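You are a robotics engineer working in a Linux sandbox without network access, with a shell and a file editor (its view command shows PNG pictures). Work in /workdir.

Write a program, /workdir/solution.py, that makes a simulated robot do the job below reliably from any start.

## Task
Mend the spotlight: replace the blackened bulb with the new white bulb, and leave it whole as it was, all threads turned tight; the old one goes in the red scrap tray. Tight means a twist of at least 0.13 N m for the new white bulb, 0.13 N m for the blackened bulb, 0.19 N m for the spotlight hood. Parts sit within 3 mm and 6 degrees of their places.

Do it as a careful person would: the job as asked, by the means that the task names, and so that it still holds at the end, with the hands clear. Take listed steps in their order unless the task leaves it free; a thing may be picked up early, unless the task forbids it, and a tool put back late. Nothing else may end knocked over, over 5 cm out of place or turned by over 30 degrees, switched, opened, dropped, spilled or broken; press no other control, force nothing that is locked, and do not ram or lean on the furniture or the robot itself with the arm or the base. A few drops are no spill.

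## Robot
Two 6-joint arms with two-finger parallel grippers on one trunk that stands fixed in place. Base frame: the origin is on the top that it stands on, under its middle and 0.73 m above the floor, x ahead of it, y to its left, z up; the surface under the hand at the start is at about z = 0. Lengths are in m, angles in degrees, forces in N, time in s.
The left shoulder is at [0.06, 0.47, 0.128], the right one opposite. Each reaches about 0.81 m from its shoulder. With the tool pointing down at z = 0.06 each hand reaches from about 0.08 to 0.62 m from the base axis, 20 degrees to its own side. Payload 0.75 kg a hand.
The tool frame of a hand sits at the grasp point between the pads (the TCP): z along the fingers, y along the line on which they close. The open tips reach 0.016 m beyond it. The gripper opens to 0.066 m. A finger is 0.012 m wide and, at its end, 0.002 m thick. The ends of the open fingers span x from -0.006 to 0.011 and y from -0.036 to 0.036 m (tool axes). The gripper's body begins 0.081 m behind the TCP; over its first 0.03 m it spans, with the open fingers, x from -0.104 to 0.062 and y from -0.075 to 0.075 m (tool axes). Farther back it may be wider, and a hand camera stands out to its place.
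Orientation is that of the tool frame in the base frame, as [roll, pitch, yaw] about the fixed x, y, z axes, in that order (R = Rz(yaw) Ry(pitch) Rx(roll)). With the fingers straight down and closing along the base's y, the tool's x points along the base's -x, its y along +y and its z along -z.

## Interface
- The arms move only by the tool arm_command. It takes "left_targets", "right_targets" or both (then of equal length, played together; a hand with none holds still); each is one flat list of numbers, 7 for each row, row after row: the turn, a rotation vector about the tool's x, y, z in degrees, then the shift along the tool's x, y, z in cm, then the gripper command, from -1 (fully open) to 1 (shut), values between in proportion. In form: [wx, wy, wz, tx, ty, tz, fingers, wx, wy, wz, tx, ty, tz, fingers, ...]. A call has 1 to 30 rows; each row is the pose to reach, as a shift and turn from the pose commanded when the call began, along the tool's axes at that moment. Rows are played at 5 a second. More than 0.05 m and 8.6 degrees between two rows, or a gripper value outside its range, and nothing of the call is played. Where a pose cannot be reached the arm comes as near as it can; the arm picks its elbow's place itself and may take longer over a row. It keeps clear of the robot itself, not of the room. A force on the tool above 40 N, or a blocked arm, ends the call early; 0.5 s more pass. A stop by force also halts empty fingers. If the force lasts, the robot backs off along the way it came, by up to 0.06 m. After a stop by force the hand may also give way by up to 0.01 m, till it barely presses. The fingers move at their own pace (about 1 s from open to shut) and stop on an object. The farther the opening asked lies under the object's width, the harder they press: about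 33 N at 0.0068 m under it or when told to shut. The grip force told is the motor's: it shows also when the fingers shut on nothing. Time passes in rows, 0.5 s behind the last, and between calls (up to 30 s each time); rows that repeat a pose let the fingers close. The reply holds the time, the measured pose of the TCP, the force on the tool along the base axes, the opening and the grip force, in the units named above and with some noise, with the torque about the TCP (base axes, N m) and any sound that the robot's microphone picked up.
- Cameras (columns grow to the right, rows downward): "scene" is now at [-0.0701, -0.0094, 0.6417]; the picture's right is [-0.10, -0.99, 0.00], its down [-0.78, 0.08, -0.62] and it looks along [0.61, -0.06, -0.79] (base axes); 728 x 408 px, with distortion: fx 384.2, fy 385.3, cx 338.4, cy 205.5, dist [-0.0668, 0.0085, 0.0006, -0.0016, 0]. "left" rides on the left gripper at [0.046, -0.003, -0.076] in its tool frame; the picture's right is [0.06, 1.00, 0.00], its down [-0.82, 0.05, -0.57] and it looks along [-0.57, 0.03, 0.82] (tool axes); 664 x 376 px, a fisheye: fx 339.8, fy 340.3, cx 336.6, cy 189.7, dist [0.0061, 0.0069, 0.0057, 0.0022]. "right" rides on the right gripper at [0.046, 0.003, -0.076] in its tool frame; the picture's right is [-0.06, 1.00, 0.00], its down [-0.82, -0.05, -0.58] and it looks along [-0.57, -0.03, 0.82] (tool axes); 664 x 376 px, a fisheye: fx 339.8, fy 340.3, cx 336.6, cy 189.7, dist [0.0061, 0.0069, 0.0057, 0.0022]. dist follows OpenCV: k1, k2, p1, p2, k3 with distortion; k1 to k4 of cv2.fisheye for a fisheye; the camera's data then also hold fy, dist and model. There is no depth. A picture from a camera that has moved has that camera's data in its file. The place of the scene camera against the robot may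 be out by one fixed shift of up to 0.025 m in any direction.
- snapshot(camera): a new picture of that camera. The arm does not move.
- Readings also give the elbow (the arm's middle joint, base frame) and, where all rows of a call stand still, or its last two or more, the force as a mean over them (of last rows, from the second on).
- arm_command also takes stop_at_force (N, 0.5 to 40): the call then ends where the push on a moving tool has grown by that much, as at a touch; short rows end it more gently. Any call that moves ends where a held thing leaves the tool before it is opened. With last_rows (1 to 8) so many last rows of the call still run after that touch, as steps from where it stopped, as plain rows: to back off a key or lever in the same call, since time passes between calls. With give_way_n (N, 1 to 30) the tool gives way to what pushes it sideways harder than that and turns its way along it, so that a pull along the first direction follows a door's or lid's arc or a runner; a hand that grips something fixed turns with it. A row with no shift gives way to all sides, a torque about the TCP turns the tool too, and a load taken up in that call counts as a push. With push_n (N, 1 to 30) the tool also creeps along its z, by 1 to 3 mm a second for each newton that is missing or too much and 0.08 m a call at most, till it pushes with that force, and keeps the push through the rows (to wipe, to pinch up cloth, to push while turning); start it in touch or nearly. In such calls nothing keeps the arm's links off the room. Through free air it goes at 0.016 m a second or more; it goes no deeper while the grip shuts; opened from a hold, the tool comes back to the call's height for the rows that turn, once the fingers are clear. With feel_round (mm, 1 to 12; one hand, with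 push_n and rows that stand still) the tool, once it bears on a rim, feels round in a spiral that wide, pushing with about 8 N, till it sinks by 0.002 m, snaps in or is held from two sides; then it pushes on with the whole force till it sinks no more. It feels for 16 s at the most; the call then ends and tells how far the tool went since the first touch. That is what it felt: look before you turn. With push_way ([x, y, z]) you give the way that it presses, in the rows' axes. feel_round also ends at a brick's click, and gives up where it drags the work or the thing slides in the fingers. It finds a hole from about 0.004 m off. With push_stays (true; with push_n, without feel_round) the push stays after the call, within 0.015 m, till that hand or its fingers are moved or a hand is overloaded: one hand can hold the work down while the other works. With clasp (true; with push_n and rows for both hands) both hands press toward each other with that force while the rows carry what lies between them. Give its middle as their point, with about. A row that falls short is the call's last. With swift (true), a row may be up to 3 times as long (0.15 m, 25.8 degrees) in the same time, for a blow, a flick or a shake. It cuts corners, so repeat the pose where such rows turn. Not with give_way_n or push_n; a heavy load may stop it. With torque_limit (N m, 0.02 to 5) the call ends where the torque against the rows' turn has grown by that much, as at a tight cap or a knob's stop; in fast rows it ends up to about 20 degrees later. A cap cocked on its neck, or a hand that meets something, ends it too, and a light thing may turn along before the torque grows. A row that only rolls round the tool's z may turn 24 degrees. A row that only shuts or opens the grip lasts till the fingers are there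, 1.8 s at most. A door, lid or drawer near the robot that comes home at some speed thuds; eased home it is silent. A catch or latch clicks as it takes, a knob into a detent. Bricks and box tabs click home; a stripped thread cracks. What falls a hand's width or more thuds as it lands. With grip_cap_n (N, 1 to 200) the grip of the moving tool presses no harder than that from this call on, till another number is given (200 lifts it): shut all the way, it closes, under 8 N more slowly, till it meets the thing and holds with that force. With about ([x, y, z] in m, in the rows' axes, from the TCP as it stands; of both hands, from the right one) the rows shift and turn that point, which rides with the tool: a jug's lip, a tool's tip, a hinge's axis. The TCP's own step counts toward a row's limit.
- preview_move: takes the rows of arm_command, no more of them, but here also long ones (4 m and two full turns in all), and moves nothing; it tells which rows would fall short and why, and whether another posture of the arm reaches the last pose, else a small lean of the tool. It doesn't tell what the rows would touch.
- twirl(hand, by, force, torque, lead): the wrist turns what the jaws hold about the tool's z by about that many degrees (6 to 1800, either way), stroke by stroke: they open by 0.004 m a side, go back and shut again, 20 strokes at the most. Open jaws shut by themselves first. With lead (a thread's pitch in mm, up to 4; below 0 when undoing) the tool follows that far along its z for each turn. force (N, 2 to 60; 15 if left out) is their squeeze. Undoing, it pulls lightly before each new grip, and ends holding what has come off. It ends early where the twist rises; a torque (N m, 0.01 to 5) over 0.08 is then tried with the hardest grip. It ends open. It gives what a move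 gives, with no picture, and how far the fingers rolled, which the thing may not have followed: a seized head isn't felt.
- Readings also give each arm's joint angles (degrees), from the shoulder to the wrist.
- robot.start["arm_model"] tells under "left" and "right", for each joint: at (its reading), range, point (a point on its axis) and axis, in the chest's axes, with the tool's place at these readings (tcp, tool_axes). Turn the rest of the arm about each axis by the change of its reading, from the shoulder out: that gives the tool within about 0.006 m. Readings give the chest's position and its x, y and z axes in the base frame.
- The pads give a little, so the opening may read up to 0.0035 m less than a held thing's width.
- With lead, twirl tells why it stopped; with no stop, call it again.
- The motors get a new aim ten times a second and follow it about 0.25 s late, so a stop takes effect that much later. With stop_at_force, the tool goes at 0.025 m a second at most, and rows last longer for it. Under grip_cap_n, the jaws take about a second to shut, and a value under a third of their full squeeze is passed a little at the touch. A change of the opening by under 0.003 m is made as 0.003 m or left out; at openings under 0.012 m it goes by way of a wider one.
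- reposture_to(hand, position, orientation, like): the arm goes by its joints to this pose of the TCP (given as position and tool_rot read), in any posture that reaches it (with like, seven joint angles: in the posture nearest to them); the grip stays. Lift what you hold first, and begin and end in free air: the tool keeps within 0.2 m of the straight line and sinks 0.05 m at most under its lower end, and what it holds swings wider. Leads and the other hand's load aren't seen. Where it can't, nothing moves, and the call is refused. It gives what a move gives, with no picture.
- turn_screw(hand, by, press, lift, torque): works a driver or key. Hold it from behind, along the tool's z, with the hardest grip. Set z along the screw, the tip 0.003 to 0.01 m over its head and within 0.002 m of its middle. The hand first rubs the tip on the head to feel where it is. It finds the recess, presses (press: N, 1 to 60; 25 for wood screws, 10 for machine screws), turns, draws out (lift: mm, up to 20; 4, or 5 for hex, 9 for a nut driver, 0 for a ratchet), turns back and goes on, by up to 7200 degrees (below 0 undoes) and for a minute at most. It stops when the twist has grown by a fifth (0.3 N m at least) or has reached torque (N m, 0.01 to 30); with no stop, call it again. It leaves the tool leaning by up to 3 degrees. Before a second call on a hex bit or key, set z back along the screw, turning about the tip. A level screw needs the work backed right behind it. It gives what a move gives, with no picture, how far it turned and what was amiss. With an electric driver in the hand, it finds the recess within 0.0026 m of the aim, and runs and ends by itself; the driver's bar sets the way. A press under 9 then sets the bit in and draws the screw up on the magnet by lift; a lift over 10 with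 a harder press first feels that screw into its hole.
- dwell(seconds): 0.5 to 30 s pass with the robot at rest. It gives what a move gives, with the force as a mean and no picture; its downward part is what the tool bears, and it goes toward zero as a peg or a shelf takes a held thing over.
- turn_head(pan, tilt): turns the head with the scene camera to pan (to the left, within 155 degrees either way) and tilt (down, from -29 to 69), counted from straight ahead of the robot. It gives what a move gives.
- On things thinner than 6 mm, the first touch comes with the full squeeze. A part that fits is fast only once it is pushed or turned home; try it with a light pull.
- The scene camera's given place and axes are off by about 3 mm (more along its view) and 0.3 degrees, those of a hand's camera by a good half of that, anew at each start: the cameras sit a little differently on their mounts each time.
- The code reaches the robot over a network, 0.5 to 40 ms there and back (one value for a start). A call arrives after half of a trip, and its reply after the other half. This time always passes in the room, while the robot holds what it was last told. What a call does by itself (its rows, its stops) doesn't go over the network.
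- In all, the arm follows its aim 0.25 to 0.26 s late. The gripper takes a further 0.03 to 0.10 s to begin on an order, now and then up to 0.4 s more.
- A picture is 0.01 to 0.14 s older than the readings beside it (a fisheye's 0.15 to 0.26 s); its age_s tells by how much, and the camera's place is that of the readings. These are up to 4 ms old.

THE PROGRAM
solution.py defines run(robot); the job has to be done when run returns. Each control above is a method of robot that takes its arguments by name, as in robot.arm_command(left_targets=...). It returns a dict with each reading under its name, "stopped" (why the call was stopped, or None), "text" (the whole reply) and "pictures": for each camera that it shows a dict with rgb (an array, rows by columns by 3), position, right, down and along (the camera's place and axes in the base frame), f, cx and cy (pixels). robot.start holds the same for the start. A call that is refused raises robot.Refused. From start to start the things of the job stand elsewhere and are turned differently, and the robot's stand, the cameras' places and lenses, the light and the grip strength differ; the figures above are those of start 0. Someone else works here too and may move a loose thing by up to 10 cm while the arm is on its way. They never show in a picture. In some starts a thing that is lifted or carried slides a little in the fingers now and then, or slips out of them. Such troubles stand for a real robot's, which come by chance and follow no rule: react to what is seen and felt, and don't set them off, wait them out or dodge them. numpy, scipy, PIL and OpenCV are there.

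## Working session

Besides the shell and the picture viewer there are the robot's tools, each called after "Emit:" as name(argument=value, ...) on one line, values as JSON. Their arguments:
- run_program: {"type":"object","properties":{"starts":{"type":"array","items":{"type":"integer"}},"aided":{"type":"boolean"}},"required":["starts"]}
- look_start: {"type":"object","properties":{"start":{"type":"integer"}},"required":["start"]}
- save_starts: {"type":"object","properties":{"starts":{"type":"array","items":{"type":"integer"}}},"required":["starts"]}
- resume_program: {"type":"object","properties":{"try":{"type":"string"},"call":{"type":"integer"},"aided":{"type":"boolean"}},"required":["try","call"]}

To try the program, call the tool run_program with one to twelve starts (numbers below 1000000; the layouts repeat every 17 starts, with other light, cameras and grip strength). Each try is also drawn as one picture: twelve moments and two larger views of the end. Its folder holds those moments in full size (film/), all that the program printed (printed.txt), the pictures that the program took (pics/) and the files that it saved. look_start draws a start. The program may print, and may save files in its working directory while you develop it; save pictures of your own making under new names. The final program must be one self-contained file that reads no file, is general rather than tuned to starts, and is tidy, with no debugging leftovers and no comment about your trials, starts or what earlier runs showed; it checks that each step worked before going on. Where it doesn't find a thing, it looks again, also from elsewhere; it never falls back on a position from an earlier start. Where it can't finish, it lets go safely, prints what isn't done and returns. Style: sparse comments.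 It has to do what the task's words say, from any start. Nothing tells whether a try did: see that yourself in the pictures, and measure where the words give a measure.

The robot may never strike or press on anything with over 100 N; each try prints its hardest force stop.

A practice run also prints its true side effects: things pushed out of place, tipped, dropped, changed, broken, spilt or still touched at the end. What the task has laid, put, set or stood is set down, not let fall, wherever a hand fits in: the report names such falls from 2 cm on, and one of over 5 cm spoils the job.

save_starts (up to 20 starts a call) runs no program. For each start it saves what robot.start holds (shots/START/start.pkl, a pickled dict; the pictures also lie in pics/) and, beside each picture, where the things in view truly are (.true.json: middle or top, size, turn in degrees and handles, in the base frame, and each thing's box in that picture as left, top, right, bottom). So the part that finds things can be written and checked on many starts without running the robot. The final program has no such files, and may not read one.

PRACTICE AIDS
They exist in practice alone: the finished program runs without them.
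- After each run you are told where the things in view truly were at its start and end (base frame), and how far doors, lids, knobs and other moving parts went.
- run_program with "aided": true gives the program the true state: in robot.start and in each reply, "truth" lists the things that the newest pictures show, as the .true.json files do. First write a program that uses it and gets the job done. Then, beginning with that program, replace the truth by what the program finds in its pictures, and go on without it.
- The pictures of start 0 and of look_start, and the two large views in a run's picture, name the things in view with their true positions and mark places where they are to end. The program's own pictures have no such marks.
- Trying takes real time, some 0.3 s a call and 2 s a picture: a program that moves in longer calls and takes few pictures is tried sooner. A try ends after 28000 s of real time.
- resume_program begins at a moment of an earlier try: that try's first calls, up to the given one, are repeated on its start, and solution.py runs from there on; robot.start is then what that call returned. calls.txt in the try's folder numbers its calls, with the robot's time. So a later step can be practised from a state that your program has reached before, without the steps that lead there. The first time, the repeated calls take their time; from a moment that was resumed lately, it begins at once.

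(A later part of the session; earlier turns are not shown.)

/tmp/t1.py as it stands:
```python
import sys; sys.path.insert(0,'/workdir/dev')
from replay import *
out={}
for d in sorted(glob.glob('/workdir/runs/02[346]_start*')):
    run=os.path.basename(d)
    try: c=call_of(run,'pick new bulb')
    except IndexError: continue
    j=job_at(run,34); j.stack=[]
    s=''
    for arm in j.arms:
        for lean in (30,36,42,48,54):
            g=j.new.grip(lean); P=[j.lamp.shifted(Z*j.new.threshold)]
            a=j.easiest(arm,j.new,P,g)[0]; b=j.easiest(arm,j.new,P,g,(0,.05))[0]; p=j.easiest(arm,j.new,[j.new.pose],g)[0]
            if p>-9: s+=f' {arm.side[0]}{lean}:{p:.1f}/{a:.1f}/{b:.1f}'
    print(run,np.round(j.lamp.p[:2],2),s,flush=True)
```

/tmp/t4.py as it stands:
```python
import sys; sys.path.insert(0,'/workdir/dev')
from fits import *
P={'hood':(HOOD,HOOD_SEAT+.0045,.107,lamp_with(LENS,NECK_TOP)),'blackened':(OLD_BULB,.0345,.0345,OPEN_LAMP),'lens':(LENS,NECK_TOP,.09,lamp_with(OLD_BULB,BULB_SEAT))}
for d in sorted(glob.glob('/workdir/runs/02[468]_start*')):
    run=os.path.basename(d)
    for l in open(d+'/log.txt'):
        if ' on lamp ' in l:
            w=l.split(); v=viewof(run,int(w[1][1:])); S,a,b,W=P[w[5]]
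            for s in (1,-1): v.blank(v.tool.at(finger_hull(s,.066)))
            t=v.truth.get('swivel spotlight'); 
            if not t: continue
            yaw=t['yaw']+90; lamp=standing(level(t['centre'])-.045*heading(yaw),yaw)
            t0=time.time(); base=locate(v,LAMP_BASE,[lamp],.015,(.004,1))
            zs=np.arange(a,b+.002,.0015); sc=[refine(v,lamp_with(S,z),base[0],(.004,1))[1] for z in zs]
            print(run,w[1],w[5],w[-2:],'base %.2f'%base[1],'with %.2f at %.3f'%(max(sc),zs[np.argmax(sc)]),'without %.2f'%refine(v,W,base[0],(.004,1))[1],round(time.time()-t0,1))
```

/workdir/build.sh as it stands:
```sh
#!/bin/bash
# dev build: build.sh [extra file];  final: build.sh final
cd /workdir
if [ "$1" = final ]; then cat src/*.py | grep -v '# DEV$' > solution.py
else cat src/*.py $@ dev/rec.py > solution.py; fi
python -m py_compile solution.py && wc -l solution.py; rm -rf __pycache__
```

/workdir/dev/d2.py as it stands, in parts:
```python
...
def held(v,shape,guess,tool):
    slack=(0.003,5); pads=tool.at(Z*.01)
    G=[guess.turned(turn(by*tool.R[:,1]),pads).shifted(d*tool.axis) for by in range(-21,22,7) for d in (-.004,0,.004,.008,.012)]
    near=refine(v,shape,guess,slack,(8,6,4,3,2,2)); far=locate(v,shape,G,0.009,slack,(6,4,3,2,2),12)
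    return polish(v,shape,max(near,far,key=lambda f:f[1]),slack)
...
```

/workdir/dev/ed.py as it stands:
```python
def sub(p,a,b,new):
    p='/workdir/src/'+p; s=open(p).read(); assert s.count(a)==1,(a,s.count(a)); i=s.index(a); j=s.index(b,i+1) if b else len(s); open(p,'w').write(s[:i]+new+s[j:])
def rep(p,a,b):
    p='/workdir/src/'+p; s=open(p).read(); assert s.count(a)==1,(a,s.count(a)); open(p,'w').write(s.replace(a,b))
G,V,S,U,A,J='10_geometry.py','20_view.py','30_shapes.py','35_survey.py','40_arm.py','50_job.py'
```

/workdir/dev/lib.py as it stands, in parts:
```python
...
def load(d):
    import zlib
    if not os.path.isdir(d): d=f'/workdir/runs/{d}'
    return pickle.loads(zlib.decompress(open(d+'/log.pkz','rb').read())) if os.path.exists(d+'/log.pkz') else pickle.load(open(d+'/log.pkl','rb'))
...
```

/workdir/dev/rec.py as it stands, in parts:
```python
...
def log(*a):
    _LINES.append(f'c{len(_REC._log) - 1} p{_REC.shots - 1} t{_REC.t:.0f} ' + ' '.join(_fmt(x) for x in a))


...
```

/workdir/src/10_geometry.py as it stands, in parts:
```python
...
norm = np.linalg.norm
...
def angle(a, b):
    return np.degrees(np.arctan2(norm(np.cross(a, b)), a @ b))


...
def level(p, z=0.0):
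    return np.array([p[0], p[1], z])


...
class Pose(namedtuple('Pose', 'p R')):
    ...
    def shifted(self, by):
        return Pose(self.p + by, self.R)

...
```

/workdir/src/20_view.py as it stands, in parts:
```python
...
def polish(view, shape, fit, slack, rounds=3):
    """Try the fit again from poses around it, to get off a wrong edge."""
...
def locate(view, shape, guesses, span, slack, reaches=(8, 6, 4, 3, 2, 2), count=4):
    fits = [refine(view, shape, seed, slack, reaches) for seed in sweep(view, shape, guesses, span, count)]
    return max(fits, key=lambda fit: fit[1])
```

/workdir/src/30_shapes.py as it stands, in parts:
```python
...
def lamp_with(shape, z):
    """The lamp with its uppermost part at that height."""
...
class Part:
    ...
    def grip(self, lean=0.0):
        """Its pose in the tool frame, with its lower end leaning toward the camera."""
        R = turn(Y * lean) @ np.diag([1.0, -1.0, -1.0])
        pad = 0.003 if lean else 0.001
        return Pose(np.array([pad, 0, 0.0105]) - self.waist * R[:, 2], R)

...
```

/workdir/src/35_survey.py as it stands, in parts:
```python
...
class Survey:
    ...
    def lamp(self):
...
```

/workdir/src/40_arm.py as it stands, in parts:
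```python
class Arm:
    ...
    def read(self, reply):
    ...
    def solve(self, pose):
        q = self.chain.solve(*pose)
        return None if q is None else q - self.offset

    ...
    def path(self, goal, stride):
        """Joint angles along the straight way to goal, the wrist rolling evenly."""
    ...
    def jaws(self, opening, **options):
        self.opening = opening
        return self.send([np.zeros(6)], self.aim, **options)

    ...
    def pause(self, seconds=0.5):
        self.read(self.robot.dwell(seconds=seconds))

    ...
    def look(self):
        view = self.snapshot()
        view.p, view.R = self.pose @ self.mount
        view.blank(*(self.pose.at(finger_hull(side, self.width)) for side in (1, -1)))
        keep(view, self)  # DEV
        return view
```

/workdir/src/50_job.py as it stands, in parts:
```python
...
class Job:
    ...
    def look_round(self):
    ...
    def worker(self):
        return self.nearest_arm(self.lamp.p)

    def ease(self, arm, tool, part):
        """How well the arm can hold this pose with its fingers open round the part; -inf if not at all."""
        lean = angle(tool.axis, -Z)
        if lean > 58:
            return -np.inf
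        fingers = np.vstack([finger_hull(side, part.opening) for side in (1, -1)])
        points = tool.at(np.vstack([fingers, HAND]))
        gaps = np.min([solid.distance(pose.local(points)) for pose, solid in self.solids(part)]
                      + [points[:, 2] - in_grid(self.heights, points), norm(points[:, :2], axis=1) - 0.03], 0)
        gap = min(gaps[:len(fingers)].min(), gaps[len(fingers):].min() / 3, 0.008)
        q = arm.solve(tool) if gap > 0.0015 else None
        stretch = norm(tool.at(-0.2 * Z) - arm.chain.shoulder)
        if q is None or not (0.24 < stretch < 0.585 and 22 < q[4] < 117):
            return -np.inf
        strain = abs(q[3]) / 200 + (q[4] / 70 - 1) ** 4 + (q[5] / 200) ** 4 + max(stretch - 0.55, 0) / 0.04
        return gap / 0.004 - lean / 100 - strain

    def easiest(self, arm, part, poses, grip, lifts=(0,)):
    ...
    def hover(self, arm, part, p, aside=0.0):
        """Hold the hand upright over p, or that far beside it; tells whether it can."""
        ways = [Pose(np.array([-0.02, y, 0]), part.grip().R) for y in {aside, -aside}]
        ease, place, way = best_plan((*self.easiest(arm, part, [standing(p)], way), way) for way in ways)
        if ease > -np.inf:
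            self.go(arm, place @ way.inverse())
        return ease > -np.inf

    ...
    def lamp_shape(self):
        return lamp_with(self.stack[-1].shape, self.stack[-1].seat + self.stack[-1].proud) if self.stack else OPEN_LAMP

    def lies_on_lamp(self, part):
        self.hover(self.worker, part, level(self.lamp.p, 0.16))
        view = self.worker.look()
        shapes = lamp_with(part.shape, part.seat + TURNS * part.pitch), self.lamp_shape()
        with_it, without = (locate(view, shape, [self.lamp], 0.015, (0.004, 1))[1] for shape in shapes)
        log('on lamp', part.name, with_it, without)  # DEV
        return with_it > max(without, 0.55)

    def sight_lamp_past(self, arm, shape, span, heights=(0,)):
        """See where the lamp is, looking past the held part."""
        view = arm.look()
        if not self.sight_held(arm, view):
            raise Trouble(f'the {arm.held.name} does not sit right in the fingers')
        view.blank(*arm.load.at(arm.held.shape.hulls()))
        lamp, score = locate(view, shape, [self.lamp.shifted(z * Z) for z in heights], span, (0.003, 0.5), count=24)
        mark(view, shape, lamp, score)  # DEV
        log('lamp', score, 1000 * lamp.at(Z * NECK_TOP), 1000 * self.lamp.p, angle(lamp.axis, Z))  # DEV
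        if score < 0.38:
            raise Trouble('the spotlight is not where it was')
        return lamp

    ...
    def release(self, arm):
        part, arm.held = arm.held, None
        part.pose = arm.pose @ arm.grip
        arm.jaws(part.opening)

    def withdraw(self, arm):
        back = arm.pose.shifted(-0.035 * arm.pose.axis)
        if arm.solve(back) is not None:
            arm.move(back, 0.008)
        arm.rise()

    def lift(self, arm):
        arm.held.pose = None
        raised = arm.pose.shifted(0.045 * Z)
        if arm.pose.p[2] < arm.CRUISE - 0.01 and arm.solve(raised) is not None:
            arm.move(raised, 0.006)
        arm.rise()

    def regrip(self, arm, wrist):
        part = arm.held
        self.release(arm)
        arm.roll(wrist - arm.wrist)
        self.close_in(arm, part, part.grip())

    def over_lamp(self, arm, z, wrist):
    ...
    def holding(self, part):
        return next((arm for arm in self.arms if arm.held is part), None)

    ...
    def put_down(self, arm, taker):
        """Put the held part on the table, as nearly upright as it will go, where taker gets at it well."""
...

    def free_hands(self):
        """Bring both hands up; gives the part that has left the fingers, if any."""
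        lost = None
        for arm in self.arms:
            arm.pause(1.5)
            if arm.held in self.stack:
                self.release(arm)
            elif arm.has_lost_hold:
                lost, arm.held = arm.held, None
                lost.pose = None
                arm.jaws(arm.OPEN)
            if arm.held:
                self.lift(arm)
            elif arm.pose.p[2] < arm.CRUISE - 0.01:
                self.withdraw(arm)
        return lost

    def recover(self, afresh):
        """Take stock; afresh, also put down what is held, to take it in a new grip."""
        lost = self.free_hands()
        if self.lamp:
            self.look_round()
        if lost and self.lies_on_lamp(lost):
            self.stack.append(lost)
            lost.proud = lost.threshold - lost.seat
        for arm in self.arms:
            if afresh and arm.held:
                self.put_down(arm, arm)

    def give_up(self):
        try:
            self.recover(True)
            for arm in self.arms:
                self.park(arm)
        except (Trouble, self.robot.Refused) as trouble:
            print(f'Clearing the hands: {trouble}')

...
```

```bash
cd /workdir; python - <<'EOF'
s=open('/tmp/t4.py').read()
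i=s.index("            t0=time.time()")
s=s[:i]+"""            t0=time.time(); slack=(.004,8); p,sc=polish(v,S,locate(v,S,[lamp.shifted(z*Z) for z in np.arange(.075,.11,.005)],.015,slack),slack)
            print(run,w[1],w[5],w[-2:],'perched %.2f'%sc,np.round(p.p[2],3),round(angle(p.axis,Z)),round(time.time()-t0,1))
"""
open('/tmp/t4.py','w').write(s)
EOF
python /tmp/t4.py | awk '$7>0.35'
```

```text
026_start11 p13 hood ['0.7765', '0.5203'] perched 0.79 0.064 0 0.3
026_start11 p28 blackened ['0.6992', '0.7897'] perched 0.38 0.077 10 0.4
026_start12 p52 hood ['0.7335', '0.5958'] perched 0.63 0.062 0 0.4
026_start9 p13 hood ['0.8044', '0.575'] perched 0.74 0.063 0 0.4
028_start0 p52 hood ['0.3275', '0.4145'] perched 0.70 0.096 20 0.6
028_start11 p13 hood ['0.7836', '0.5254'] perched 0.81 0.064 0 0.3
028_start15 p48 hood ['0.4696', '0.7935'] perched 0.36 0.08 4 0.6
```

```bash
cd /workdir; cat > /tmp/e4.py <<'EOF'
import sys; sys.path.insert(0,'/workdir/dev')
from ed import *
sub(J,"    def lies_on_lamp(self, part):","    def sight_lamp_past",'''    def look_on_lamp(self, part):
        """See whether a lost part has fallen into its place, or is perched above it."""
        self.hover(self.worker, part, level(self.lamp.p, 0.16))
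        view, slack = self.worker.look(), (0.004, 8)
        placed, bare = (locate(view, shape, [self.lamp], 0.015, (0.004, 1))[1]
                        for shape in (lamp_with(part.shape, part.threshold), self.lamp_shape()))
        perches = [self.lamp.shifted(z * Z) for z in np.arange(0.075, 0.11, 0.005)]
        pose, perched = polish(view, part.shape, locate(view, part.shape, perches, 0.015, slack), slack)
        log('on lamp', part.name, placed, bare, perched)  # DEV
        if placed > max(bare, 0.55):
            self.put_on_stack(part)
        elif perched > max(bare, 0.5):
            part.pose = pose

    def put_on_stack(self, part):
        self.stack.append(part)
        part.proud = part.threshold - part.seat

''')
rep(J,"""        part = arm.held
        self.stack.append(part)
        part.proud = part.threshold - part.seat
        self.release(arm)
""","""        self.put_on_stack(arm.held)
        self.release(arm)
""")
sub(J,"    def free_hands(self):","    def give_up",'''    def free_hands(self):
        for arm in self.arms:
            arm.pause(1.5)
            if arm.held in self.stack:
                self.release(arm)
            elif arm.has_lost_hold:
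                arm.held.pose, arm.held = None, None
                arm.jaws(arm.OPEN)
            if arm.held:
                self.lift(arm)
            elif arm.pose.p[2] < arm.CRUISE - 0.01:
                self.withdraw(arm)

    def recover(self, afresh):
        """Take stock; afresh, also put down what is held, to take it in a new grip."""
        self.free_hands()
        if self.lamp is None:
            return
        self.look_round()
        for part in self.parts:
            arm = self.holding(part)
            if arm and afresh:
                self.put_down(arm, arm)
            elif not (arm or part.pose or part in self.stack):
                self.look_on_lamp(part)

''')
rep(J,"""        if q is None or not (0.24 < stretch < 0.585 and 22 < q[4] < 117):
            return -np.inf
""","""        if q is None or not (0.24 < stretch < 0.585 and 22 < q[4] < 117):
            return -np.inf
        if arm.solve(tool.shifted(-0.048 * tool.axis)) is None:
            return -np.inf
""")
EOF
python /tmp/e4.py; sed -i 's/j.stack=\[\]/j.stack=[]; j.hood.pose=None/' /tmp/t1.py; python /tmp/t1.py 2>&1 | cut -c1-200 | head -16
```

```text
023_start1 [ 0.11 -0.05]  r42:-0.0/1.3/1.3 r48:1.2/1.2/1.2 r54:1.5/1.1/1.1
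023_start5 [ 0.26 -0.02]  r54:0.2/1.1/1.1
023_start6 [ 0.26 -0.01]  r42:-0.2/1.3/1.3 r48:1.1/1.2/1.2 r54:1.4/1.1/1.1
024_start0 [ 0.28 -0.04]  l48:-0.5/1.2/1.2 l54:0.2/1.1/1.1 r30:0.2/1.6/1.6 r36:0.6/1.4/1.4 r42:1.3/1.3/1.3 r48:1.8/1.2/1.2 r54:1.9/1.1/1.1
024_start1 [ 0.11 -0.04]  r42:0.0/1.3/1.3 r48:1.2/1.2/1.2 r54:1.5/1.1/1.1
024_start2 [ 0.15 -0.02]  r48:-0.0/1.2/1.2 r54:0.4/1.1/1.0
024_start3 [ 0.31 -0.04]  r30:0.5/1.6/1.6 r36:0.7/1.4/1.4 r42:1.2/1.3/1.3 r48:1.7/1.2/1.2 r54:1.8/1.1/1.1
024_start6 [ 0.26 -0.01]  r42:-0.2/1.3/1.3 r48:1.3/1.2/1.2 r54:1.4/1.1/1.1
024_start7 [0.12 0.07]  l30:0.1/1.5/1.5 l36:-0.0/1.4/1.4 l42:-0.0/1.3/1.3 l48:-0.2/1.2/1.2 l54:0.3/1.1/1.1 r30:0.2/1.6/1.6 r36:0.3/1.4/1.4 r42:0.4/1.3/1.3 r48:0.6/1.2/1.2 r54:0.7/1.1/1.1
024_start8 [ 0.22 -0.08]  r42:-0.3/1.3/1.3 r48:0.9/1.2/1.2 r54:1.0/1.1/1.1
026_start12 [ 0.14 -0.15]  r30:1.6/1.5/1.5 r36:1.7/1.3/1.3 r42:1.8/1.2/1.2 r48:1.8/1.1/1.1 r54:1.9/1.0/1.0
026_start14 [ 0.27 -0.04]  r48:0.0/1.2/1.2 r54:1.2/1.1/1.1
026_start15 [ 0.2  -0.06]  r30:0.3/1.6/1.6 r36:1.2/1.4/1.4 r42:1.4/1.3/1.3 r48:1.5/1.2/1.2 r54:1.5/1.1/1.1
026_start9 [0.22 0.09]  r36:-0.6/1.5/1.5 r42:0.8/1.3/1.3 r48:0.8/1.2/1.2 r54:0.2/1.1/1.1
```

```bash
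cd /workdir; ./build.sh
```

```text
1552 solution.py
```

Emit:
run_program(starts=[40,41,42,43,44,45,46,47,48,49,50,51], aided=true)

```text
start 40: the program ran to its end; ended at 627 s after 493 calls; force stops 0; side effects: none; picture: runs/029_start40/film.png
truly, at the start (base frame, m): swivel spotlight middle [0.302, -0.016, 0.034], turned -95.0 degrees; frosted lens middle [0.257, -0.012, 0.099], turned -95.0 degrees; new white bulb middle [0.173, -0.197, 0.018], turned 19.0 degrees; spotlight hood middle [0.257, -0.012, 0.086], turned -95.0 degrees; dud tray top [0.25, 0.246, 0.004], turned -110.0 degrees; bulb board middle [0.225, -0.187, 0.015], turned -99.0 degrees; leaflet middle [0.529, 0.015, 0.133], turned -89.0 degrees; red scrap tray middle [0.25, 0.246, 0.015], turned -110.0 degrees
truly, at the end (base frame, m): swivel spotlight middle [0.302, -0.017, 0.034], turned -95.0 degrees; frosted lens middle [0.258, -0.013, 0.099], turned -95.0 degrees; spotlight hood middle [0.257, -0.013, 0.086], turned -123.0 degrees; blackened bulb middle [0.245, 0.252, 0.019], turned -105.0 degrees; dud tray top [0.25, 0.246, 0.004], turned -110.0 degrees; yellow napkin middle [0.237, 0.642, 0.023], its own corners [[0.224, 0.652, 0.007], [0.273, 0.577, 0.005], [0.242, 0.606, 0.046], [0.25, 0.694, 0.005]], 15% lying open; white linen tub middle [0.25, 0.645, 0.015], turned -90.0 degrees; red scrap tray middle [0.25, 0.246, 0.015], turned -110.0 degrees; bulb board middle [0.225, -0.187, 0.015], turned -99.0 degrees

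start 41: the program ran to its end; ended at 653 s after 509 calls; force stops 0; side effects: none; picture: runs/029_start41/film.png
truly, at the start (base frame, m): swivel spotlight middle [0.157, 0.077, 0.034], turned -89.0 degrees; frosted lens middle [0.112, 0.076, 0.099], turned -89.0 degrees; new white bulb middle [0.285, -0.097, 0.023], turned 48.0 degrees; spotlight hood middle [0.112, 0.076, 0.086], turned -89.0 degrees; dud tray top [0.277, 0.296, 0.004], turned -81.0 degrees; red scrap tray middle [0.277, 0.296, 0.015], turned -81.0 degrees; yellow napkin middle [0.287, 0.692, 0.023], its own corners [[0.274, 0.702, 0.007], [0.323, 0.627, 0.005], [0.292, 0.656, 0.046], [0.3, 0.744, 0.005]], 15% lying open; bulb board middle [0.278, -0.136, 0.015], turned -108.0 degrees; white linen tub middle [0.3, 0.695, 0.015], turned -90.0 degrees
truly, at the end (base frame, m): swivel spotlight middle [0.155, 0.08, 0.034], turned -90.0 degrees; frosted lens middle [0.109, 0.08, 0.099], turned -91.0 degrees; spotlight hood middle [0.11, 0.08, 0.086], turned -87.0 degrees; blackened bulb middle [0.278, 0.302, 0.019], turned -65.0 degrees; dud tray top [0.277, 0.296, 0.004], turned -81.0 degrees; red scrap tray middle [0.277, 0.296, 0.015], turned -81.0 degrees; yellow napkin middle [0.287, 0.692, 0.023], its own corners [[0.274, 0.702, 0.007], [0.323, 0.627, 0.005], [0.292, 0.656, 0.046], [0.3, 0.744, 0.005]], 15% lying open; white linen tub middle [0.3, 0.695, 0.015], turned -90.0 degrees; bulb board middle [0.278, -0.136, 0.015], turned -108.0 degrees

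start 42: the program ran to its end; ended at 660 s after 524 calls; force stops 0; side effects: none; picture: runs/029_start42/film.png
truly, at the start (base frame, m): swivel spotlight middle [0.27, -0.098, 0.034], turned -107.0 degrees; frosted lens middle [0.227, -0.085, 0.099], turned -107.0 degrees; new white bulb middle [0.243, -0.289, 0.023], turned 81.0 degrees; spotlight hood middle [0.227, -0.085, 0.086], turned -107.0 degrees; dud tray top [0.246, 0.11, 0.004], turned -82.0 degrees; red scrap tray middle [0.246, 0.11, 0.015], turned -82.0 degrees; leaflet middle [0.539, -0.099, 0.133], turned -81.0 degrees; bulb board middle [0.277, -0.283, 0.015], turned -79.0 degrees
truly, at the end (base frame, m): swivel spotlight middle [0.267, -0.101, 0.034], turned -105.0 degrees; frosted lens middle [0.223, -0.088, 0.099], turned -106.0 degrees; new white bulb middle [0.224, -0.089, 0.058], turned -16.0 degrees; spotlight hood middle [0.224, -0.089, 0.086], turned -170.0 degrees; blackened bulb middle [0.258, 0.139, 0.019], turned -120.0 degrees; dud tray top [0.246, 0.11, 0.004], turned -82.0 degrees; yellow napkin middle [0.287, 0.542, 0.023], its own corners [[0.274, 0.552, 0.007], [0.323, 0.477, 0.005], [0.292, 0.506, 0.046], [0.3, 0.594, 0.005]], 15% lying open; white linen tub middle [0.3, 0.545, 0.015], turned -90.0 degrees; bulb board middle [0.277, -0.283, 0.015], turned -79.0 degrees; red scrap tray middle [0.246, 0.11, 0.015], turned -82.0 degrees

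start 43: the program ran to its end; ended at 681 s after 536 calls; force stops 0; side effects: none; picture: runs/029_start43/film.png
truly, at the start (base frame, m): swivel spotlight middle [0.262, 0.09, 0.034], turned -89.0 degrees; frosted lens middle [0.217, 0.089, 0.099], turned -89.0 degrees; new white bulb middle [0.082, -0.048, 0.015], turned 164.0 degrees; spotlight hood middle [0.217, 0.089, 0.086], turned -89.0 degrees; dud tray top [0.162, 0.277, 0.004], turned -113.0 degrees; red scrap tray middle [0.162, 0.277, 0.015], turned -113.0 degrees; yellow napkin middle [0.187, 0.692, 0.023], its own corners [[0.174, 0.702, 0.007], [0.223, 0.627, 0.005], [0.192, 0.656, 0.046], [0.2, 0.744, 0.005]], 15% lying open; leaflet middle [0.496, 0.076, 0.133], turned -91.0 degrees; white linen tub middle [0.2, 0.695, 0.015], turned -90.0 degrees
truly, at the end (base frame, m): swivel spotlight middle [0.261, 0.091, 0.034], turned -90.0 degrees; frosted lens middle [0.215, 0.091, 0.099], turned -91.0 degrees; spotlight hood middle [0.216, 0.091, 0.086], turned -115.0 degrees; blackened bulb middle [0.143, 0.303, 0.019], turned -48.0 degrees; dud tray top [0.162, 0.277, 0.004], turned -113.0 degrees; yellow napkin middle [0.187, 0.692, 0.023], its own corners [[0.174, 0.702, 0.007], [0.223, 0.627, 0.005], [0.192, 0.656, 0.046], [0.2, 0.744, 0.005]], 15% lying open; red scrap tray middle [0.162, 0.277, 0.015], turned -113.0 degrees; white linen tub middle [0.2, 0.695, 0.015], turned -90.0 degrees

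start 44: the program ran to its end; ended at 671 s after 530 calls; force stops 0; side effects: none; picture: runs/029_start44/film.png
truly, at the start (base frame, m): swivel spotlight middle [0.321, -0.035, 0.034], turned -93.0 degrees; frosted lens middle [0.276, -0.032, 0.099], turned -93.0 degrees; new white bulb middle [0.215, -0.262, 0.018], turned 46.0 degrees; spotlight hood middle [0.276, -0.032, 0.086], turned -93.0 degrees; dud tray top [0.291, 0.182, 0.004], turned -121.0 degrees; red scrap tray middle [0.291, 0.182, 0.015], turned -121.0 degrees; bulb board middle [0.254, -0.228, 0.015], turned -60.0 degrees; leaflet middle [0.565, 0.008, 0.133], turned -96.0 degrees
truly, at the end (base frame, m): swivel spotlight middle [0.318, -0.036, 0.034], turned -93.0 degrees; frosted lens middle [0.273, -0.035, 0.099], turned -96.0 degrees; new white bulb middle [0.273, -0.034, 0.058], turned 130.0 degrees; spotlight hood middle [0.273, -0.034, 0.086], turned -113.0 degrees; blackened bulb middle [0.291, 0.19, 0.019], turned -38.0 degrees; dud tray top [0.291, 0.183, 0.004], turned -121.0 degrees; yellow napkin middle [0.287, 0.592, 0.023], its own corners [[0.274, 0.602, 0.007], [0.323, 0.527, 0.005], [0.292, 0.556, 0.046], [0.3, 0.644, 0.005]], 15% lying open; white linen tub middle [0.3, 0.595, 0.015], turned -90.0 degrees; bulb board middle [0.254, -0.228, 0.015], turned -60.0 degrees; red scrap tray middle [0.291, 0.183, 0.015], turned -121.0 degrees

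start 45: the program ran to its end; ended at 690 s after 535 calls; force stops 0; side effects: none; picture: runs/029_start45/film.png
truly, at the start (base frame, m): swivel spotlight middle [0.201, 0.021, 0.034], turned -69.0 degrees; frosted lens middle [0.159, 0.005, 0.099], turned -69.0 degrees; new white bulb middle [0.278, -0.204, 0.023], turned -124.0 degrees; spotlight hood middle [0.159, 0.005, 0.086], turned -69.0 degrees; dud tray top [0.286, 0.254, 0.004], turned -81.0 degrees; red scrap tray middle [0.286, 0.254, 0.015], turned -81.0 degrees; bulb board middle [0.243, -0.189, 0.015], turned -56.0 degrees; leaflet middle [0.547, -0.1, 0.133], turned -106.0 degrees
truly, at the end (base frame, m): swivel spotlight middle [0.198, 0.024, 0.034], turned -71.0 degrees; frosted lens middle [0.155, 0.01, 0.099], turned -73.0 degrees; spotlight hood middle [0.155, 0.01, 0.086], turned -73.0 degrees; blackened bulb middle [0.268, 0.261, 0.019], turned 161.0 degrees; dud tray top [0.286, 0.254, 0.004], turned -81.0 degrees; yellow napkin middle [0.287, 0.642, 0.023], its own corners [[0.274, 0.652, 0.007], [0.323, 0.577, 0.005], [0.292, 0.606, 0.046], [0.3, 0.694, 0.005]], 15% lying open; white linen tub middle [0.3, 0.645, 0.015], turned -90.0 degrees; red scrap tray middle [0.286, 0.254, 0.015], turned -81.0 degrees; bulb board middle [0.242, -0.191, 0.015], turned -56.0 degrees
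Trying to put the blackened bulb in the tray: the left arm does not reach [0.289 0.235 0.062]

start 46: the program ran to its end; ended at 675 s after 559 calls; force stops 0; side effects: none; picture: runs/029_start46/film.png
truly, at the start (base frame, m): swivel spotlight middle [0.179, -0.137, 0.034], turned -65.0 degrees; frosted lens middle [0.138, -0.156, 0.099], turned -65.0 degrees; new white bulb middle [0.211, -0.383, 0.019], turned -115.0 degrees; spotlight hood middle [0.138, -0.156, 0.086], turned -65.0 degrees; dud tray top [0.246, 0.094, 0.004], turned -94.0 degrees; yellow napkin middle [0.287, 0.492, 0.023], its own corners [[0.274, 0.502, 0.007], [0.323, 0.427, 0.005], [0.292, 0.456, 0.046], [0.3, 0.544, 0.005]], 15% lying open; white linen tub middle [0.3, 0.495, 0.015], turned -90.0 degrees; bulb board middle [0.254, -0.318, 0.015], turned -87.0 degrees
truly, at the end (base frame, m): swivel spotlight middle [0.178, -0.138, 0.034], turned -64.0 degrees; frosted lens middle [0.138, -0.157, 0.099], turned -65.0 degrees; new white bulb middle [0.138, -0.157, 0.058], turned -169.0 degrees; spotlight hood middle [0.138, -0.157, 0.086], turned -67.0 degrees; blackened bulb middle [0.243, 0.109, 0.019], turned 6.0 degrees; dud tray top [0.246, 0.094, 0.004], turned -94.0 degrees; yellow napkin middle [0.287, 0.492, 0.023], its own corners [[0.274, 0.502, 0.007], [0.323, 0.427, 0.005], [0.292, 0.456, 0.046], [0.3, 0.544, 0.005]], 15% lying open; white linen tub middle [0.3, 0.495, 0.015], turned -90.0 degrees; bulb board middle [0.254, -0.318, 0.015], turned -87.0 degrees; red scrap tray middle [0.246, 0.094, 0.015], turned -94.0 degrees

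start 47: the program ran to its end; ended at 604 s after 469 calls; force stops 0; side effects: none; picture: runs/029_start47/film.png
truly, at the start (base frame, m): swivel spotlight middle [0.349, 0.013, 0.034], turned -91.0 degrees; frosted lens middle [0.304, 0.013, 0.099], turned -91.0 degrees; new white bulb middle [0.195, -0.236, 0.015], turned -120.0 degrees; spotlight hood middle [0.304, 0.013, 0.086], turned -91.0 degrees; dud tray top [0.296, 0.212, 0.004], turned -63.0 degrees; red scrap tray middle [0.296, 0.212, 0.015], turned -63.0 degrees; bulb board middle [0.225, -0.156, 0.015], turned -112.0 degrees; leaflet middle [0.581, 0.007, 0.133], turned -94.0 degrees
truly, at the end (base frame, m): swivel spotlight middle [0.346, 0.017, 0.034], turned -94.0 degrees; frosted lens middle [0.301, 0.02, 0.099], turned -93.0 degrees; spotlight hood middle [0.301, 0.02, 0.086], turned -97.0 degrees; blackened bulb middle [0.284, 0.215, 0.019], turned -82.0 degrees; dud tray top [0.296, 0.212, 0.004], turned -63.0 degrees; yellow napkin middle [0.287, 0.642, 0.023], its own corners [[0.274, 0.652, 0.007], [0.323, 0.577, 0.005], [0.292, 0.606, 0.046], [0.3, 0.694, 0.005]], 15% lying open; white linen tub middle [0.3, 0.645, 0.015], turned -90.0 degrees; red scrap tray middle [0.296, 0.212, 0.015], turned -63.0 degrees; bulb board middle [0.225, -0.156, 0.015], turned -112.0 degrees

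start 48: the program ran to its end; ended at 611 s after 518 calls; force stops 0; side effects: none; picture: runs/029_start48/film.png
truly, at the start (base frame, m): swivel spotlight middle [0.315, -0.026, 0.034], turned -69.0 degrees; frosted lens middle [0.273, -0.043, 0.099], turned -69.0 degrees; new white bulb middle [0.262, -0.157, 0.015], turned -65.0 degrees; spotlight hood middle [0.273, -0.043, 0.086], turned -69.0 degrees; dud tray top [0.235, 0.195, 0.004], turned -88.0 degrees; red scrap tray middle [0.235, 0.195, 0.015], turned -88.0 degrees; bulb board middle [0.229, -0.25, 0.015], turned -125.0 degrees; leaflet middle [0.605, -0.061, 0.133], turned -89.0 degrees
truly, at the end (base frame, m): swivel spotlight middle [0.313, -0.029, 0.034], turned -67.0 degrees; frosted lens middle [0.271, -0.046, 0.099], turned -66.0 degrees; new white bulb middle [0.271, -0.046, 0.058], turned -152.0 degrees; spotlight hood middle [0.271, -0.046, 0.086], turned -76.0 degrees; blackened bulb middle [0.245, 0.208, 0.019], turned -29.0 degrees; dud tray top [0.236, 0.197, 0.004], turned -88.0 degrees; yellow napkin middle [0.287, 0.592, 0.023], its own corners [[0.274, 0.602, 0.007], [0.323, 0.527, 0.005], [0.292, 0.556, 0.046], [0.3, 0.644, 0.005]], 15% lying open; white linen tub middle [0.3, 0.595, 0.015], turned -90.0 degrees; bulb board middle [0.229, -0.25, 0.015], turned -125.0 degrees; red scrap tray middle [0.236, 0.197, 0.015], turned -88.0 degrees

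start 49: the program ran to its end; ended at 600 s after 469 calls; force stops 0; side effects: none; picture: runs/029_start49/film.png
truly, at the start (base frame, m): swivel spotlight middle [0.223, -0.041, 0.034], turned -74.0 degrees; frosted lens middle [0.18, -0.053, 0.099], turned -74.0 degrees; new white bulb middle [0.234, -0.264, 0.019], turned -101.0 degrees; spotlight hood middle [0.18, -0.053, 0.086], turned -74.0 degrees; dud tray top [0.233, 0.189, 0.004], turned -109.0 degrees; bulb board middle [0.282, -0.244, 0.015], turned -86.0 degrees; red scrap tray middle [0.233, 0.189, 0.015], turned -109.0 degrees; leaflet middle [0.579, 0.003, 0.133], turned -94.0 degrees
truly, at the end (base frame, m): swivel spotlight middle [0.223, -0.041, 0.034], turned -74.0 degrees; frosted lens middle [0.179, -0.053, 0.099], turned -74.0 degrees; new white bulb middle [0.18, -0.053, 0.058], turned -3.0 degrees; spotlight hood middle [0.18, -0.053, 0.086], turned -82.0 degrees; blackened bulb middle [0.218, 0.203, 0.019], turned -12.0 degrees; dud tray top [0.233, 0.189, 0.004], turned -109.0 degrees; yellow napkin middle [0.287, 0.592, 0.023], its own corners [[0.274, 0.602, 0.007], [0.323, 0.527, 0.005], [0.292, 0.556, 0.046], [0.3, 0.644, 0.005]], 15% lying open; white linen tub middle [0.3, 0.595, 0.015], turned -90.0 degrees; bulb board middle [0.282, -0.244, 0.015], turned -86.0 degrees; red scrap tray middle [0.233, 0.189, 0.015], turned -109.0 degrees

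start 50: the program ran to its end; ended at 1108 s after 1014 calls; force stops 0; side effects: none; picture: runs/029_start50/film.png
truly, at the start (base frame, m): swivel spotlight middle [0.301, 0.002, 0.034], turned -81.0 degrees; frosted lens middle [0.257, -0.005, 0.099], turned -81.0 degrees; new white bulb middle [0.386, -0.273, 0.015], turned -99.0 degrees; spotlight hood middle [0.257, -0.005, 0.086], turned -81.0 degrees; dud tray top [0.284, 0.24, 0.004], turned -83.0 degrees; bulb board middle [0.25, -0.193, 0.015], turned -79.0 degrees; leaflet middle [0.564, -0.029, 0.133], turned -96.0 degrees; red scrap tray middle [0.284, 0.24, 0.015], turned -83.0 degrees
truly, at the end (base frame, m): swivel spotlight middle [0.299, -0.001, 0.034], turned -79.0 degrees; frosted lens middle [0.255, -0.008, 0.099], turned -85.0 degrees; spotlight hood middle [0.255, -0.009, 0.086], turned -92.0 degrees; blackened bulb middle [0.286, 0.257, 0.019], turned 108.0 degrees; dud tray top [0.284, 0.24, 0.004], turned -83.0 degrees; yellow napkin middle [0.287, 0.642, 0.023], its own corners [[0.274, 0.652, 0.007], [0.323, 0.577, 0.005], [0.292, 0.606, 0.046], [0.3, 0.694, 0.005]], 15% lying open; white linen tub middle [0.3, 0.645, 0.015], turned -90.0 degrees; red scrap tray middle [0.284, 0.24, 0.015], turned -83.0 degrees; bulb board middle [0.25, -0.193, 0.015], turned -79.0 degrees
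Trying to put the blackened bulb in the tray: the left arm does not reach [0.297 0.221 0.063]
Trying to screw the hood on: the hood does not go on
Trying to screw the hood on: the hood does not go on
Trying to screw the hood on: the hood does not go on

start 51: the program ran to its end; ended at 604 s after 448 calls; force stops 0; side effects: none; picture: runs/029_start51/film.png
truly, at the start (base frame, m): swivel spotlight middle [0.333, -0.043, 0.034], turned -86.0 degrees; frosted lens middle [0.288, -0.046, 0.099], turned -86.0 degrees; new white bulb middle [0.183, -0.178, 0.019], turned -165.0 degrees; spotlight hood middle [0.288, -0.046, 0.086], turned -86.0 degrees; dud tray top [0.21, 0.185, 0.004], turned -92.0 degrees; leaflet middle [0.56, 0.01, 0.133], turned -91.0 degrees; bulb board middle [0.242, -0.212, 0.015], turned -88.0 degrees; red scrap tray middle [0.21, 0.185, 0.015], turned -92.0 degrees
truly, at the end (base frame, m): swivel spotlight middle [0.33, -0.046, 0.034], turned -84.0 degrees; frosted lens middle [0.285, -0.052, 0.099], turned -85.0 degrees; new white bulb middle [0.286, -0.051, 0.058], turned 146.0 degrees; spotlight hood middle [0.286, -0.051, 0.086], turned -94.0 degrees; blackened bulb middle [0.208, 0.193, 0.019], turned -1.0 degrees; dud tray top [0.211, 0.185, 0.004], turned -92.0 degrees; yellow napkin middle [0.287, 0.592, 0.023], its own corners [[0.274, 0.602, 0.007], [0.323, 0.527, 0.005], [0.292, 0.556, 0.046], [0.3, 0.644, 0.005]], 15% lying open; white linen tub middle [0.3, 0.595, 0.015], turned -90.0 degrees; bulb board middle [0.242, -0.212, 0.015], turned -88.0 degrees; red scrap tray middle [0.211, 0.185, 0.015], turned -92.0 degrees
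```

```bash
cd /workdir; cat > dev/moved.py <<'EOF'
import sys; sys.path.insert(0,'/workdir/dev')
from lib import *
for d in sorted(glob.glob(f'/workdir/runs/{sys.argv[1]}_start*')):
    L=load(d); last=None; s=''
    for i,(n,kw,r) in enumerate(L):
        for t in r.get('truth',[]):
            if t['name']=='swivel spotlight':
                c=np.array(t['centre'])
                if last is not None and (norm(c-last[0])>.0018 or abs(t['yaw']-last[1])>1.5): s+=f' c{last[2]}-{i}:{1000*norm(c-last[0]):.0f}mm/{t["yaw"]-last[1]:.0f}'
                last=(c,t['yaw'],i)
    print(os.path.basename(d),s)
EOF
python dev/moved.py 029; grep -h TROUBLE runs/029_start{45,50}/log.txt | cut -c1-220
```

```text
029_start40 
029_start41 
029_start42  c62-63:2mm/0
029_start43 
029_start44 
029_start45 
029_start46 
029_start47  c272-273:2mm/-2
029_start48  c84-85:2mm/1
029_start49 
029_start50  c886-887:3mm/1
029_start51 
c193 p24 t285 TROUBLE put the blackened bulb in the tray the left arm does not reach [0.289 0.235 0.062] scrap:1307 set_down:1192 settle:763 move:739
c199 p24 t286 TROUBLE put the blackened bulb in the tray the left arm does not reach [0.297 0.221 0.063] scrap:1307 set_down:1192 settle:763 move:739
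c561 p52 t682 TROUBLE screw the hood on the hood does not go on mount:1378 slip_over:1399
c701 p55 t798 TROUBLE screw the hood on the hood does not go on mount:1378 slip_over:1399
c884 p62 t960 TROUBLE screw the hood on the hood does not go on mount:1378 slip_over:1399
```

```bash
cd /workdir; cat > dev/moved.py <<'EOF'
"""moved.py RUN: where the lamp drifts (cumulative 2 mm steps) with the log line kinds"""
import sys; sys.path.insert(0,'/workdir/dev')
from lib import *
for d in sorted(glob.glob(f'/workdir/runs/{sys.argv[1]}_start*')):
    L=load(d); last=None; s=''; lines=[l.split() for l in open(d+'/log.txt')]
    for i,(n,kw,r) in enumerate(L):
        for t in r.get('truth',[]):
            if t['name']=='swivel spotlight':
                c=np.array(t['centre'])
                if last is None: last=(c,t['yaw'],i)
                if norm(c-last[0])>.0018:
                    past=[w for w in lines if int(w[0][1:])<=i]; shut=[w[4] for w in past if w[3]=='shut']
                    s+=f' c{i}:{shut[-1][:3] if shut else ""}-{past[-1][3]}{past[-1][4][:4] if past[-1][3]=="roll" else ""}'; last=(c,t['yaw'],i)
    print(os.path.basename(d),s)
EOF
python dev/moved.py 029; awk '{split($1,a,"c"); if (a[2]>=415 && a[2]<=480) print}' runs/029_start50/log.txt | cut -c1-130 | head -70
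```

```text
029_start40 
029_start41  c302:new-roll304.
029_start42  c63:hoo-feel c497:hoo-roll304.
029_start43 
029_start44  c309:new-feel
029_start45  c302:new-roll304. c332:new-roll305.
029_start46 
029_start47  c273:new-roll304. c291:new-roll304.
029_start48  c85:hoo-roll-309
029_start49 
029_start50  c887:hoo-TROUBLE
029_start51  c262:new-roll304.
c416 p49 t568 sight hood 0.7429 [ 103.7 -134.5   -1.5] [0.099 0.151 0.961] 0.006421
c419 p50 t572 sight hood 0.6823 [ 104.2 -134.7   -0.3] [ 0.5 -0.3  1.2] 0.02538
c420 p50 t572   settle [ 1.1 -0.4  0.1] [0.137 0.045 0.091] [ 0.5  2.2 -2.4]
c421 p50 t573   trim [ 0.667 -0.197  0.2  ] [ 0.224  0.157 -0.012] [ 0.3 -0.1 -0.1]
c422 p50 t574   trim [ 0.571 -0.198  0.297] [ 0.225  0.157 -0.012] [ 0.2 -2.1  0.6]
c423 p50 t575   trim [-1.2  0.1  0.5] [ 0.262  0.654 -0.333] [ 0.1 -1.7 -0.7]
c424 p50 t575   trim [-0.396 -0.051  0.46 ] [ 0.192  0.45  -0.327] [ 0.2 -0.5 -0.8]
c425 p50 t577 shut hood 0.057 [ 0.6 -0.6  0. ] [ 0.022 -0.597  0.564]
c430 p51 t585 held hood 0.6856 [ 0.044 -0.157  0.628] 0.2464
c430 p51 t585 lamp 0.8668 [248.1 -14.   68.6] [249.9 -13.2   0. ] 0.6098
c434 p52 t589 held hood 0.6901 [ 0.15  -0.294 -0.098] 0.4321
c434 p52 t589 lamp 0.9095 [249.3 -13.1  70.4] [249.9 -13.2   0. ] 0.2124
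c435 p52 t591   settle [-0.7 -0.3 -2.1] [-0.183  0.115  0.04 ] [2.1 4.2 0.6]
c436 p52 t592   settle [-0.7 -0.1 -1.6] [-0.094  0.079  0.141] [-0.2 -1.5 -1.9]
c437 p52 t593   settle [0.3 0.1 1.5] [ 0.005  0.046 -0.077] [-0.9 -0.8 -2.6]
c438 p52 t594   settle [ 0.5  0.4 -1.1] [ 0.102  0.012 -0.156] [2.7 4.7 0.1]
c439 p52 t594   trim [ 0.423  0.44  -0.995] [ 0.103  0.012 -0.156] [ 0.5  1.4 -0.7]
c440 p52 t595   trim [ 0.423  0.44  -0.995] [ 0.103  0.012 -0.156] [1.5 2.6 0.4]
c441 p52 t596   trim [ 0.3  0.3 -1. ] [ 0.103  0.012 -0.156] [2.  1.9 0.4]
c442 p52 t596   feel [-1.5 -1.7] -4.189 [1.7 4.8 0.7]
c443 p52 t597   feel [-1.1 -0.4] -5.055 [0.9 2.5 1.2]
c444 p52 t598   feel [ 0.519 -0.503] -8.084 [0.4 2.1 1.3]
c445 p52 t599   feel [ 0.297 -0.775] -11.38 [1.2 2.8 0. ]
c446 p52 t599   feel [-0.733  0.226] -11.4 [ 2.2 -0.3  1.7]
c447 p52 t600   feel [-0.693  0.18 ] -12.51 [-0.4  0.4  0.6]
c448 p52 t601   feel [-0.08   0.191] -13.57 [0.1 0.1 0.5]
c449 p52 t601   feel [0.005 0.057] -15.66 [0.3 0.7 0.7]
c450 p52 t602   feel [-0.107 -0.184] -17.46 [0.8 0.6 0.8]
c451 p52 t603   feel [-0.304 -0.169] -19.45 [1.  1.2 1. ]
c452 p52 t604   feel [0.396 0.751] -22.71 [0.  1.3 0.7]
c453 p52 t604   feel [ 0.61  -0.305] -24.7 [0.3 0.7 1.2]
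c454 p52 t605   feel [-0.2 -1. ] -27.31 [0.2 0.7 1. ]
c455 p52 t606   feel [-0.084  0.149] -28.08 [0.7 0.2 0.5]
c456 p52 t606   feel [0.176 0.808] -30.04 [0.4 0.9 1.9]
c457 p52 t607   feel [0.159 0.359] -32.44 [0.7 1.  1.4]
c458 p52 t608   feel [-0.266 -0.145] -33.94 [0.6 1.6 1.3]
c459 p52 t609   feel [-0.382 -0.385] -36.13 [-0.7  0.   0.6]
c460 p52 t609   feel [0.329 0.98 ] -37.48 [-0.2  1.2  3.3]
c461 p52 t610   feel [-0.424 -0.545] -40.9 [0.7 1.8 0.5]
c462 p52 t611   feel [-0.334 -0.345] -41.88 [0.5 1.1 0.7]
c463 p52 t612   feel [-0.286 -0.74 ] -42.77 [-1.2 -2.   6.1]
c463 p52 t612 base [-0.4 -0.7 67.2]
c464 p52 t612   settle [-1.4 -0.8 -2.9] [-0.388  0.109 -0.101] [-3.7 -6.3 -3.1]
c465 p52 t613   settle [-1.3 -0.5 -2.3] [-0.174  0.441  0.08 ] [-0.3 -0.1 -2.2]
c466 p52 t614   settle [0.4 1.4 1.4] [ 0.157 -0.107  0.192] [-2.2 -0.1 -2.6]
c467 p52 t614   settle [0.6 1.4 1.1] [ 0.597 -0.37   0.125] [ 1.2  4.4 -0.9]
c468 p52 t615   trim [0.5 0.8 1.1] [ 0.632 -0.277  0.025] [ 0.5  0.4 -1.6]
c469 p52 t616   trim [-0.1 -1.6  1.1] [ 0.077 -0.067 -0.197] [-2.2 -3.  -2.6]
c470 p52 t616   trim [-0.  -1.5  1.4] [ 0.077 -0.068 -0.199] [-1.3 -2.2 -2. ]
c471 p52 t617   settle [0.5 1.  0.8] [ 0.262 -0.138 -0.097] [-3.9 -5.7 -1. ]
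c472 p52 t618   trim [0.182 0.995 0.61 ] [ 0.063 -0.072  0.193] [-1.4 -2.2 -1.4]
c473 p52 t619   trim [0.085 0.784 0.703] [ 0.063 -0.072  0.194] [ 0.2 -0.9 -1.4]
c474 p52 t619   trim [-1.  -1.2  1. ] [-0.466  0.228  0.166] [-1.1 -2.9 -2.2]
c475 p52 t620   trim [-0.457 -0.121  0.983] [-0.217  0.032  0.181] [ 0.   0.2 -0.8]
c476 p52 t621   feel [0.6 1.2] -0.5224 [ 0.1 -0.2  5.9]
c476 p52 t621 base [ 1.8  0.9 70.7]
c477 p52 t622   settle [ 0.6 -0.2 -2.8] [-0.032 -0.038  0.289] [-1.3 -2.  -3.1]
c478 p52 t622   settle [-0.3 -0.5 -1.4] [-0.171  0.128 -0.031] [ 1.5  1.5 -3. ]
c479 p52 t623   settle [-0.  -0.4  1.1] [-0.168  0.127 -0.147] [ 0.  -0.1 -2.4]
c480 p52 t624   feel [0.6 1. ] 0.3238 [2.3 4.5 2.9]
```

```bash
cd /workdir; cat > /tmp/t5.py <<'EOF'
import sys,re; sys.path.insert(0,'/workdir/dev')
from lib import *
num=lambda s:[float(x) for x in re.findall(r'-?\d+\.?\d*(?:e-?\d+)?',s)]
for d in sorted(glob.glob('/workdir/runs/02[4689]_start*')):
    L=load(d); s=''; lamps=[]; n=0
    for l in open(d+'/log.txt'):
        w=l.split(); c=int(w[0][1:])
        if w[3]=='lamp': lamps.append(num(l)[6]-68); n=0
        if w[3]=='lamp+': plus=num(l.split('[')[1])[2]-90
        if w[3]=='held': name=w[4]
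        if w[3]=='base':
            n+=1
            T={t['name']:t for t in L[c][2]['truth']}; t=T.get({'hood':'spotlight hood','lens':'reflector collar'}[name])
            if n<3 and len(s)<150: s+=f" | {name} z {num(l)[-1]:.1f} true {1000*t['foot_top_z'][0] if t else -1:.0f} seen {lamps[-2]:.1f} {lamps[-1]:.1f} +{plus:.1f}"
    print(os.path.basename(d)[:3]+os.path.basename(d)[9:],s)
EOF
python /tmp/t5.py
```

```text
0240  | lens z 66.8 true 68 seen -0.6 -0.9 +-0.6
0241  | lens z 63.4 true 68 seen -2.6 -2.9 +-3.7 | hood z 61.3 true 65 seen -1.7 -2.4 +-3.6
0242  | lens z 67.9 true 68 seen 0.5 0.1 +0.3 | hood z 68.6 true 68 seen 0.5 0.1 +0.4 | hood z 68.5 true 68 seen 0.5 0.1 +0.4
0243  | lens z 68.6 true 67 seen 0.1 -2.3 +-3.3 | hood z 83.9 true 83 seen 0.0 -2.2 +-2.9 | hood z 63.5 true 63 seen 0.0 -2.2 +-2.9
0244 
0246  | lens z 65.6 true 68 seen 0.2 -2.0 +-1.8 | hood z 63.1 true 65 seen 1.6 -1.6 +-1.3
0247  | lens z 67.6 true 68 seen 1.2 -0.6 +-0.8 | hood z 68.5 true 67 seen -1.6 0.0 +-0.8 | hood z 68.9 true 67 seen -1.6 0.0 +-0.8
0248  | lens z 64.2 true 68 seen -0.2 -2.7 +-2.9 | hood z 62.2 true 65 seen -0.1 -2.0 +-2.8
02611 
02612  | lens z 62.6 true 68 seen -0.4 -3.2 +-2.9
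02613 
02614 
02615 
0269  | lens z 65.4 true 68 seen -1.0 -1.4 +-1.6 | hood z 63.0 true 65 seen -0.4 -1.0 +-1.1
0280  | lens z 66.4 true 68 seen 0.4 -0.5 +-0.6
02811  | lens z 67.2 true 68 seen 0.3 -0.2 +-0.7 | hood z 64.6 true 65 seen 0.2 -0.3 +-0.3
02813  | lens z 65.2 true 68 seen 1.6 -1.5 +-1.9
02814  | lens z 65.7 true 68 seen 0.8 -1.7 +-1.6 | hood z 62.9 true 65 seen 0.5 -1.7 +-1.4
02815  | lens z 68.0 true 68 seen 1.1 0.2 +0.8 | hood z 65.6 true 65 seen 1.2 0.2 +0.4
0284  | lens z 66.0 true 68 seen -0.9 -1.2 +-1.4 | hood z 63.6 true 64 seen -0.7 -0.5 +-0.3
02940  | lens z 66.1 true 68 seen 1.6 -1.0 +-1.0 | hood z 63.3 true 65 seen 1.0 -1.3 +-0.8
02941  | lens z 66.4 true 68 seen 0.2 -0.9 +-1.1 | hood z 63.5 true 65 seen 0.7 -0.6 +-0.7
02942  | lens z 62.8 true 68 seen -1.0 -3.8 +-3.6 | hood z 60.9 true 65 seen -1.9 -3.1 +-4.2
02943  | lens z 65.2 true 68 seen 0.3 -1.7 +-1.7 | hood z 63.1 true 65 seen 0.1 -1.5 +-1.3
02944  | lens z 66.4 true 68 seen 1.2 -0.7 +-0.6 | hood z 64.2 true 65 seen -0.3 -0.8 +-1.1
02945  | lens z 65.5 true 68 seen -0.3 -1.3 +-1.5 | hood z 63.2 true 65 seen -0.2 -0.8 +-1.4
02946  | lens z 63.8 true 68 seen 0.3 -2.7 +-2.8 | hood z 61.2 true 65 seen -0.1 -2.3 +-2.4
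02947  | lens z 65.9 true 68 seen 2.3 -1.2 +-1.0 | hood z 63.6 true 65 seen -0.7 -1.2 +-1.1
02948  | lens z 66.1 true 68 seen 0.7 -1.2 +-1.2 | hood z 63.3 true 65 seen 0.0 -1.2 +-2.2
02949  | lens z 67.6 true 68 seen 0.9 0.3 +0.5 | hood z 65.1 true 65 seen 0.9 0.3 +0.7
02950  | lens z 69.9 true 68 seen 1.4 2.3 +2.7 | hood z 67.2 true 65 seen 0.6 2.4 +2.5 | hood z 70.7 true 68 seen 0.6 2.4 +2.5 | hood z 67.2 true 65 seen -1.0 2.3 +2.5
02951  | lens z 66.1 true 68 seen 0.6 -0.9 +-0.8 | hood z 63.5 true 65 seen -0.8 -0.9 +-1.4
```

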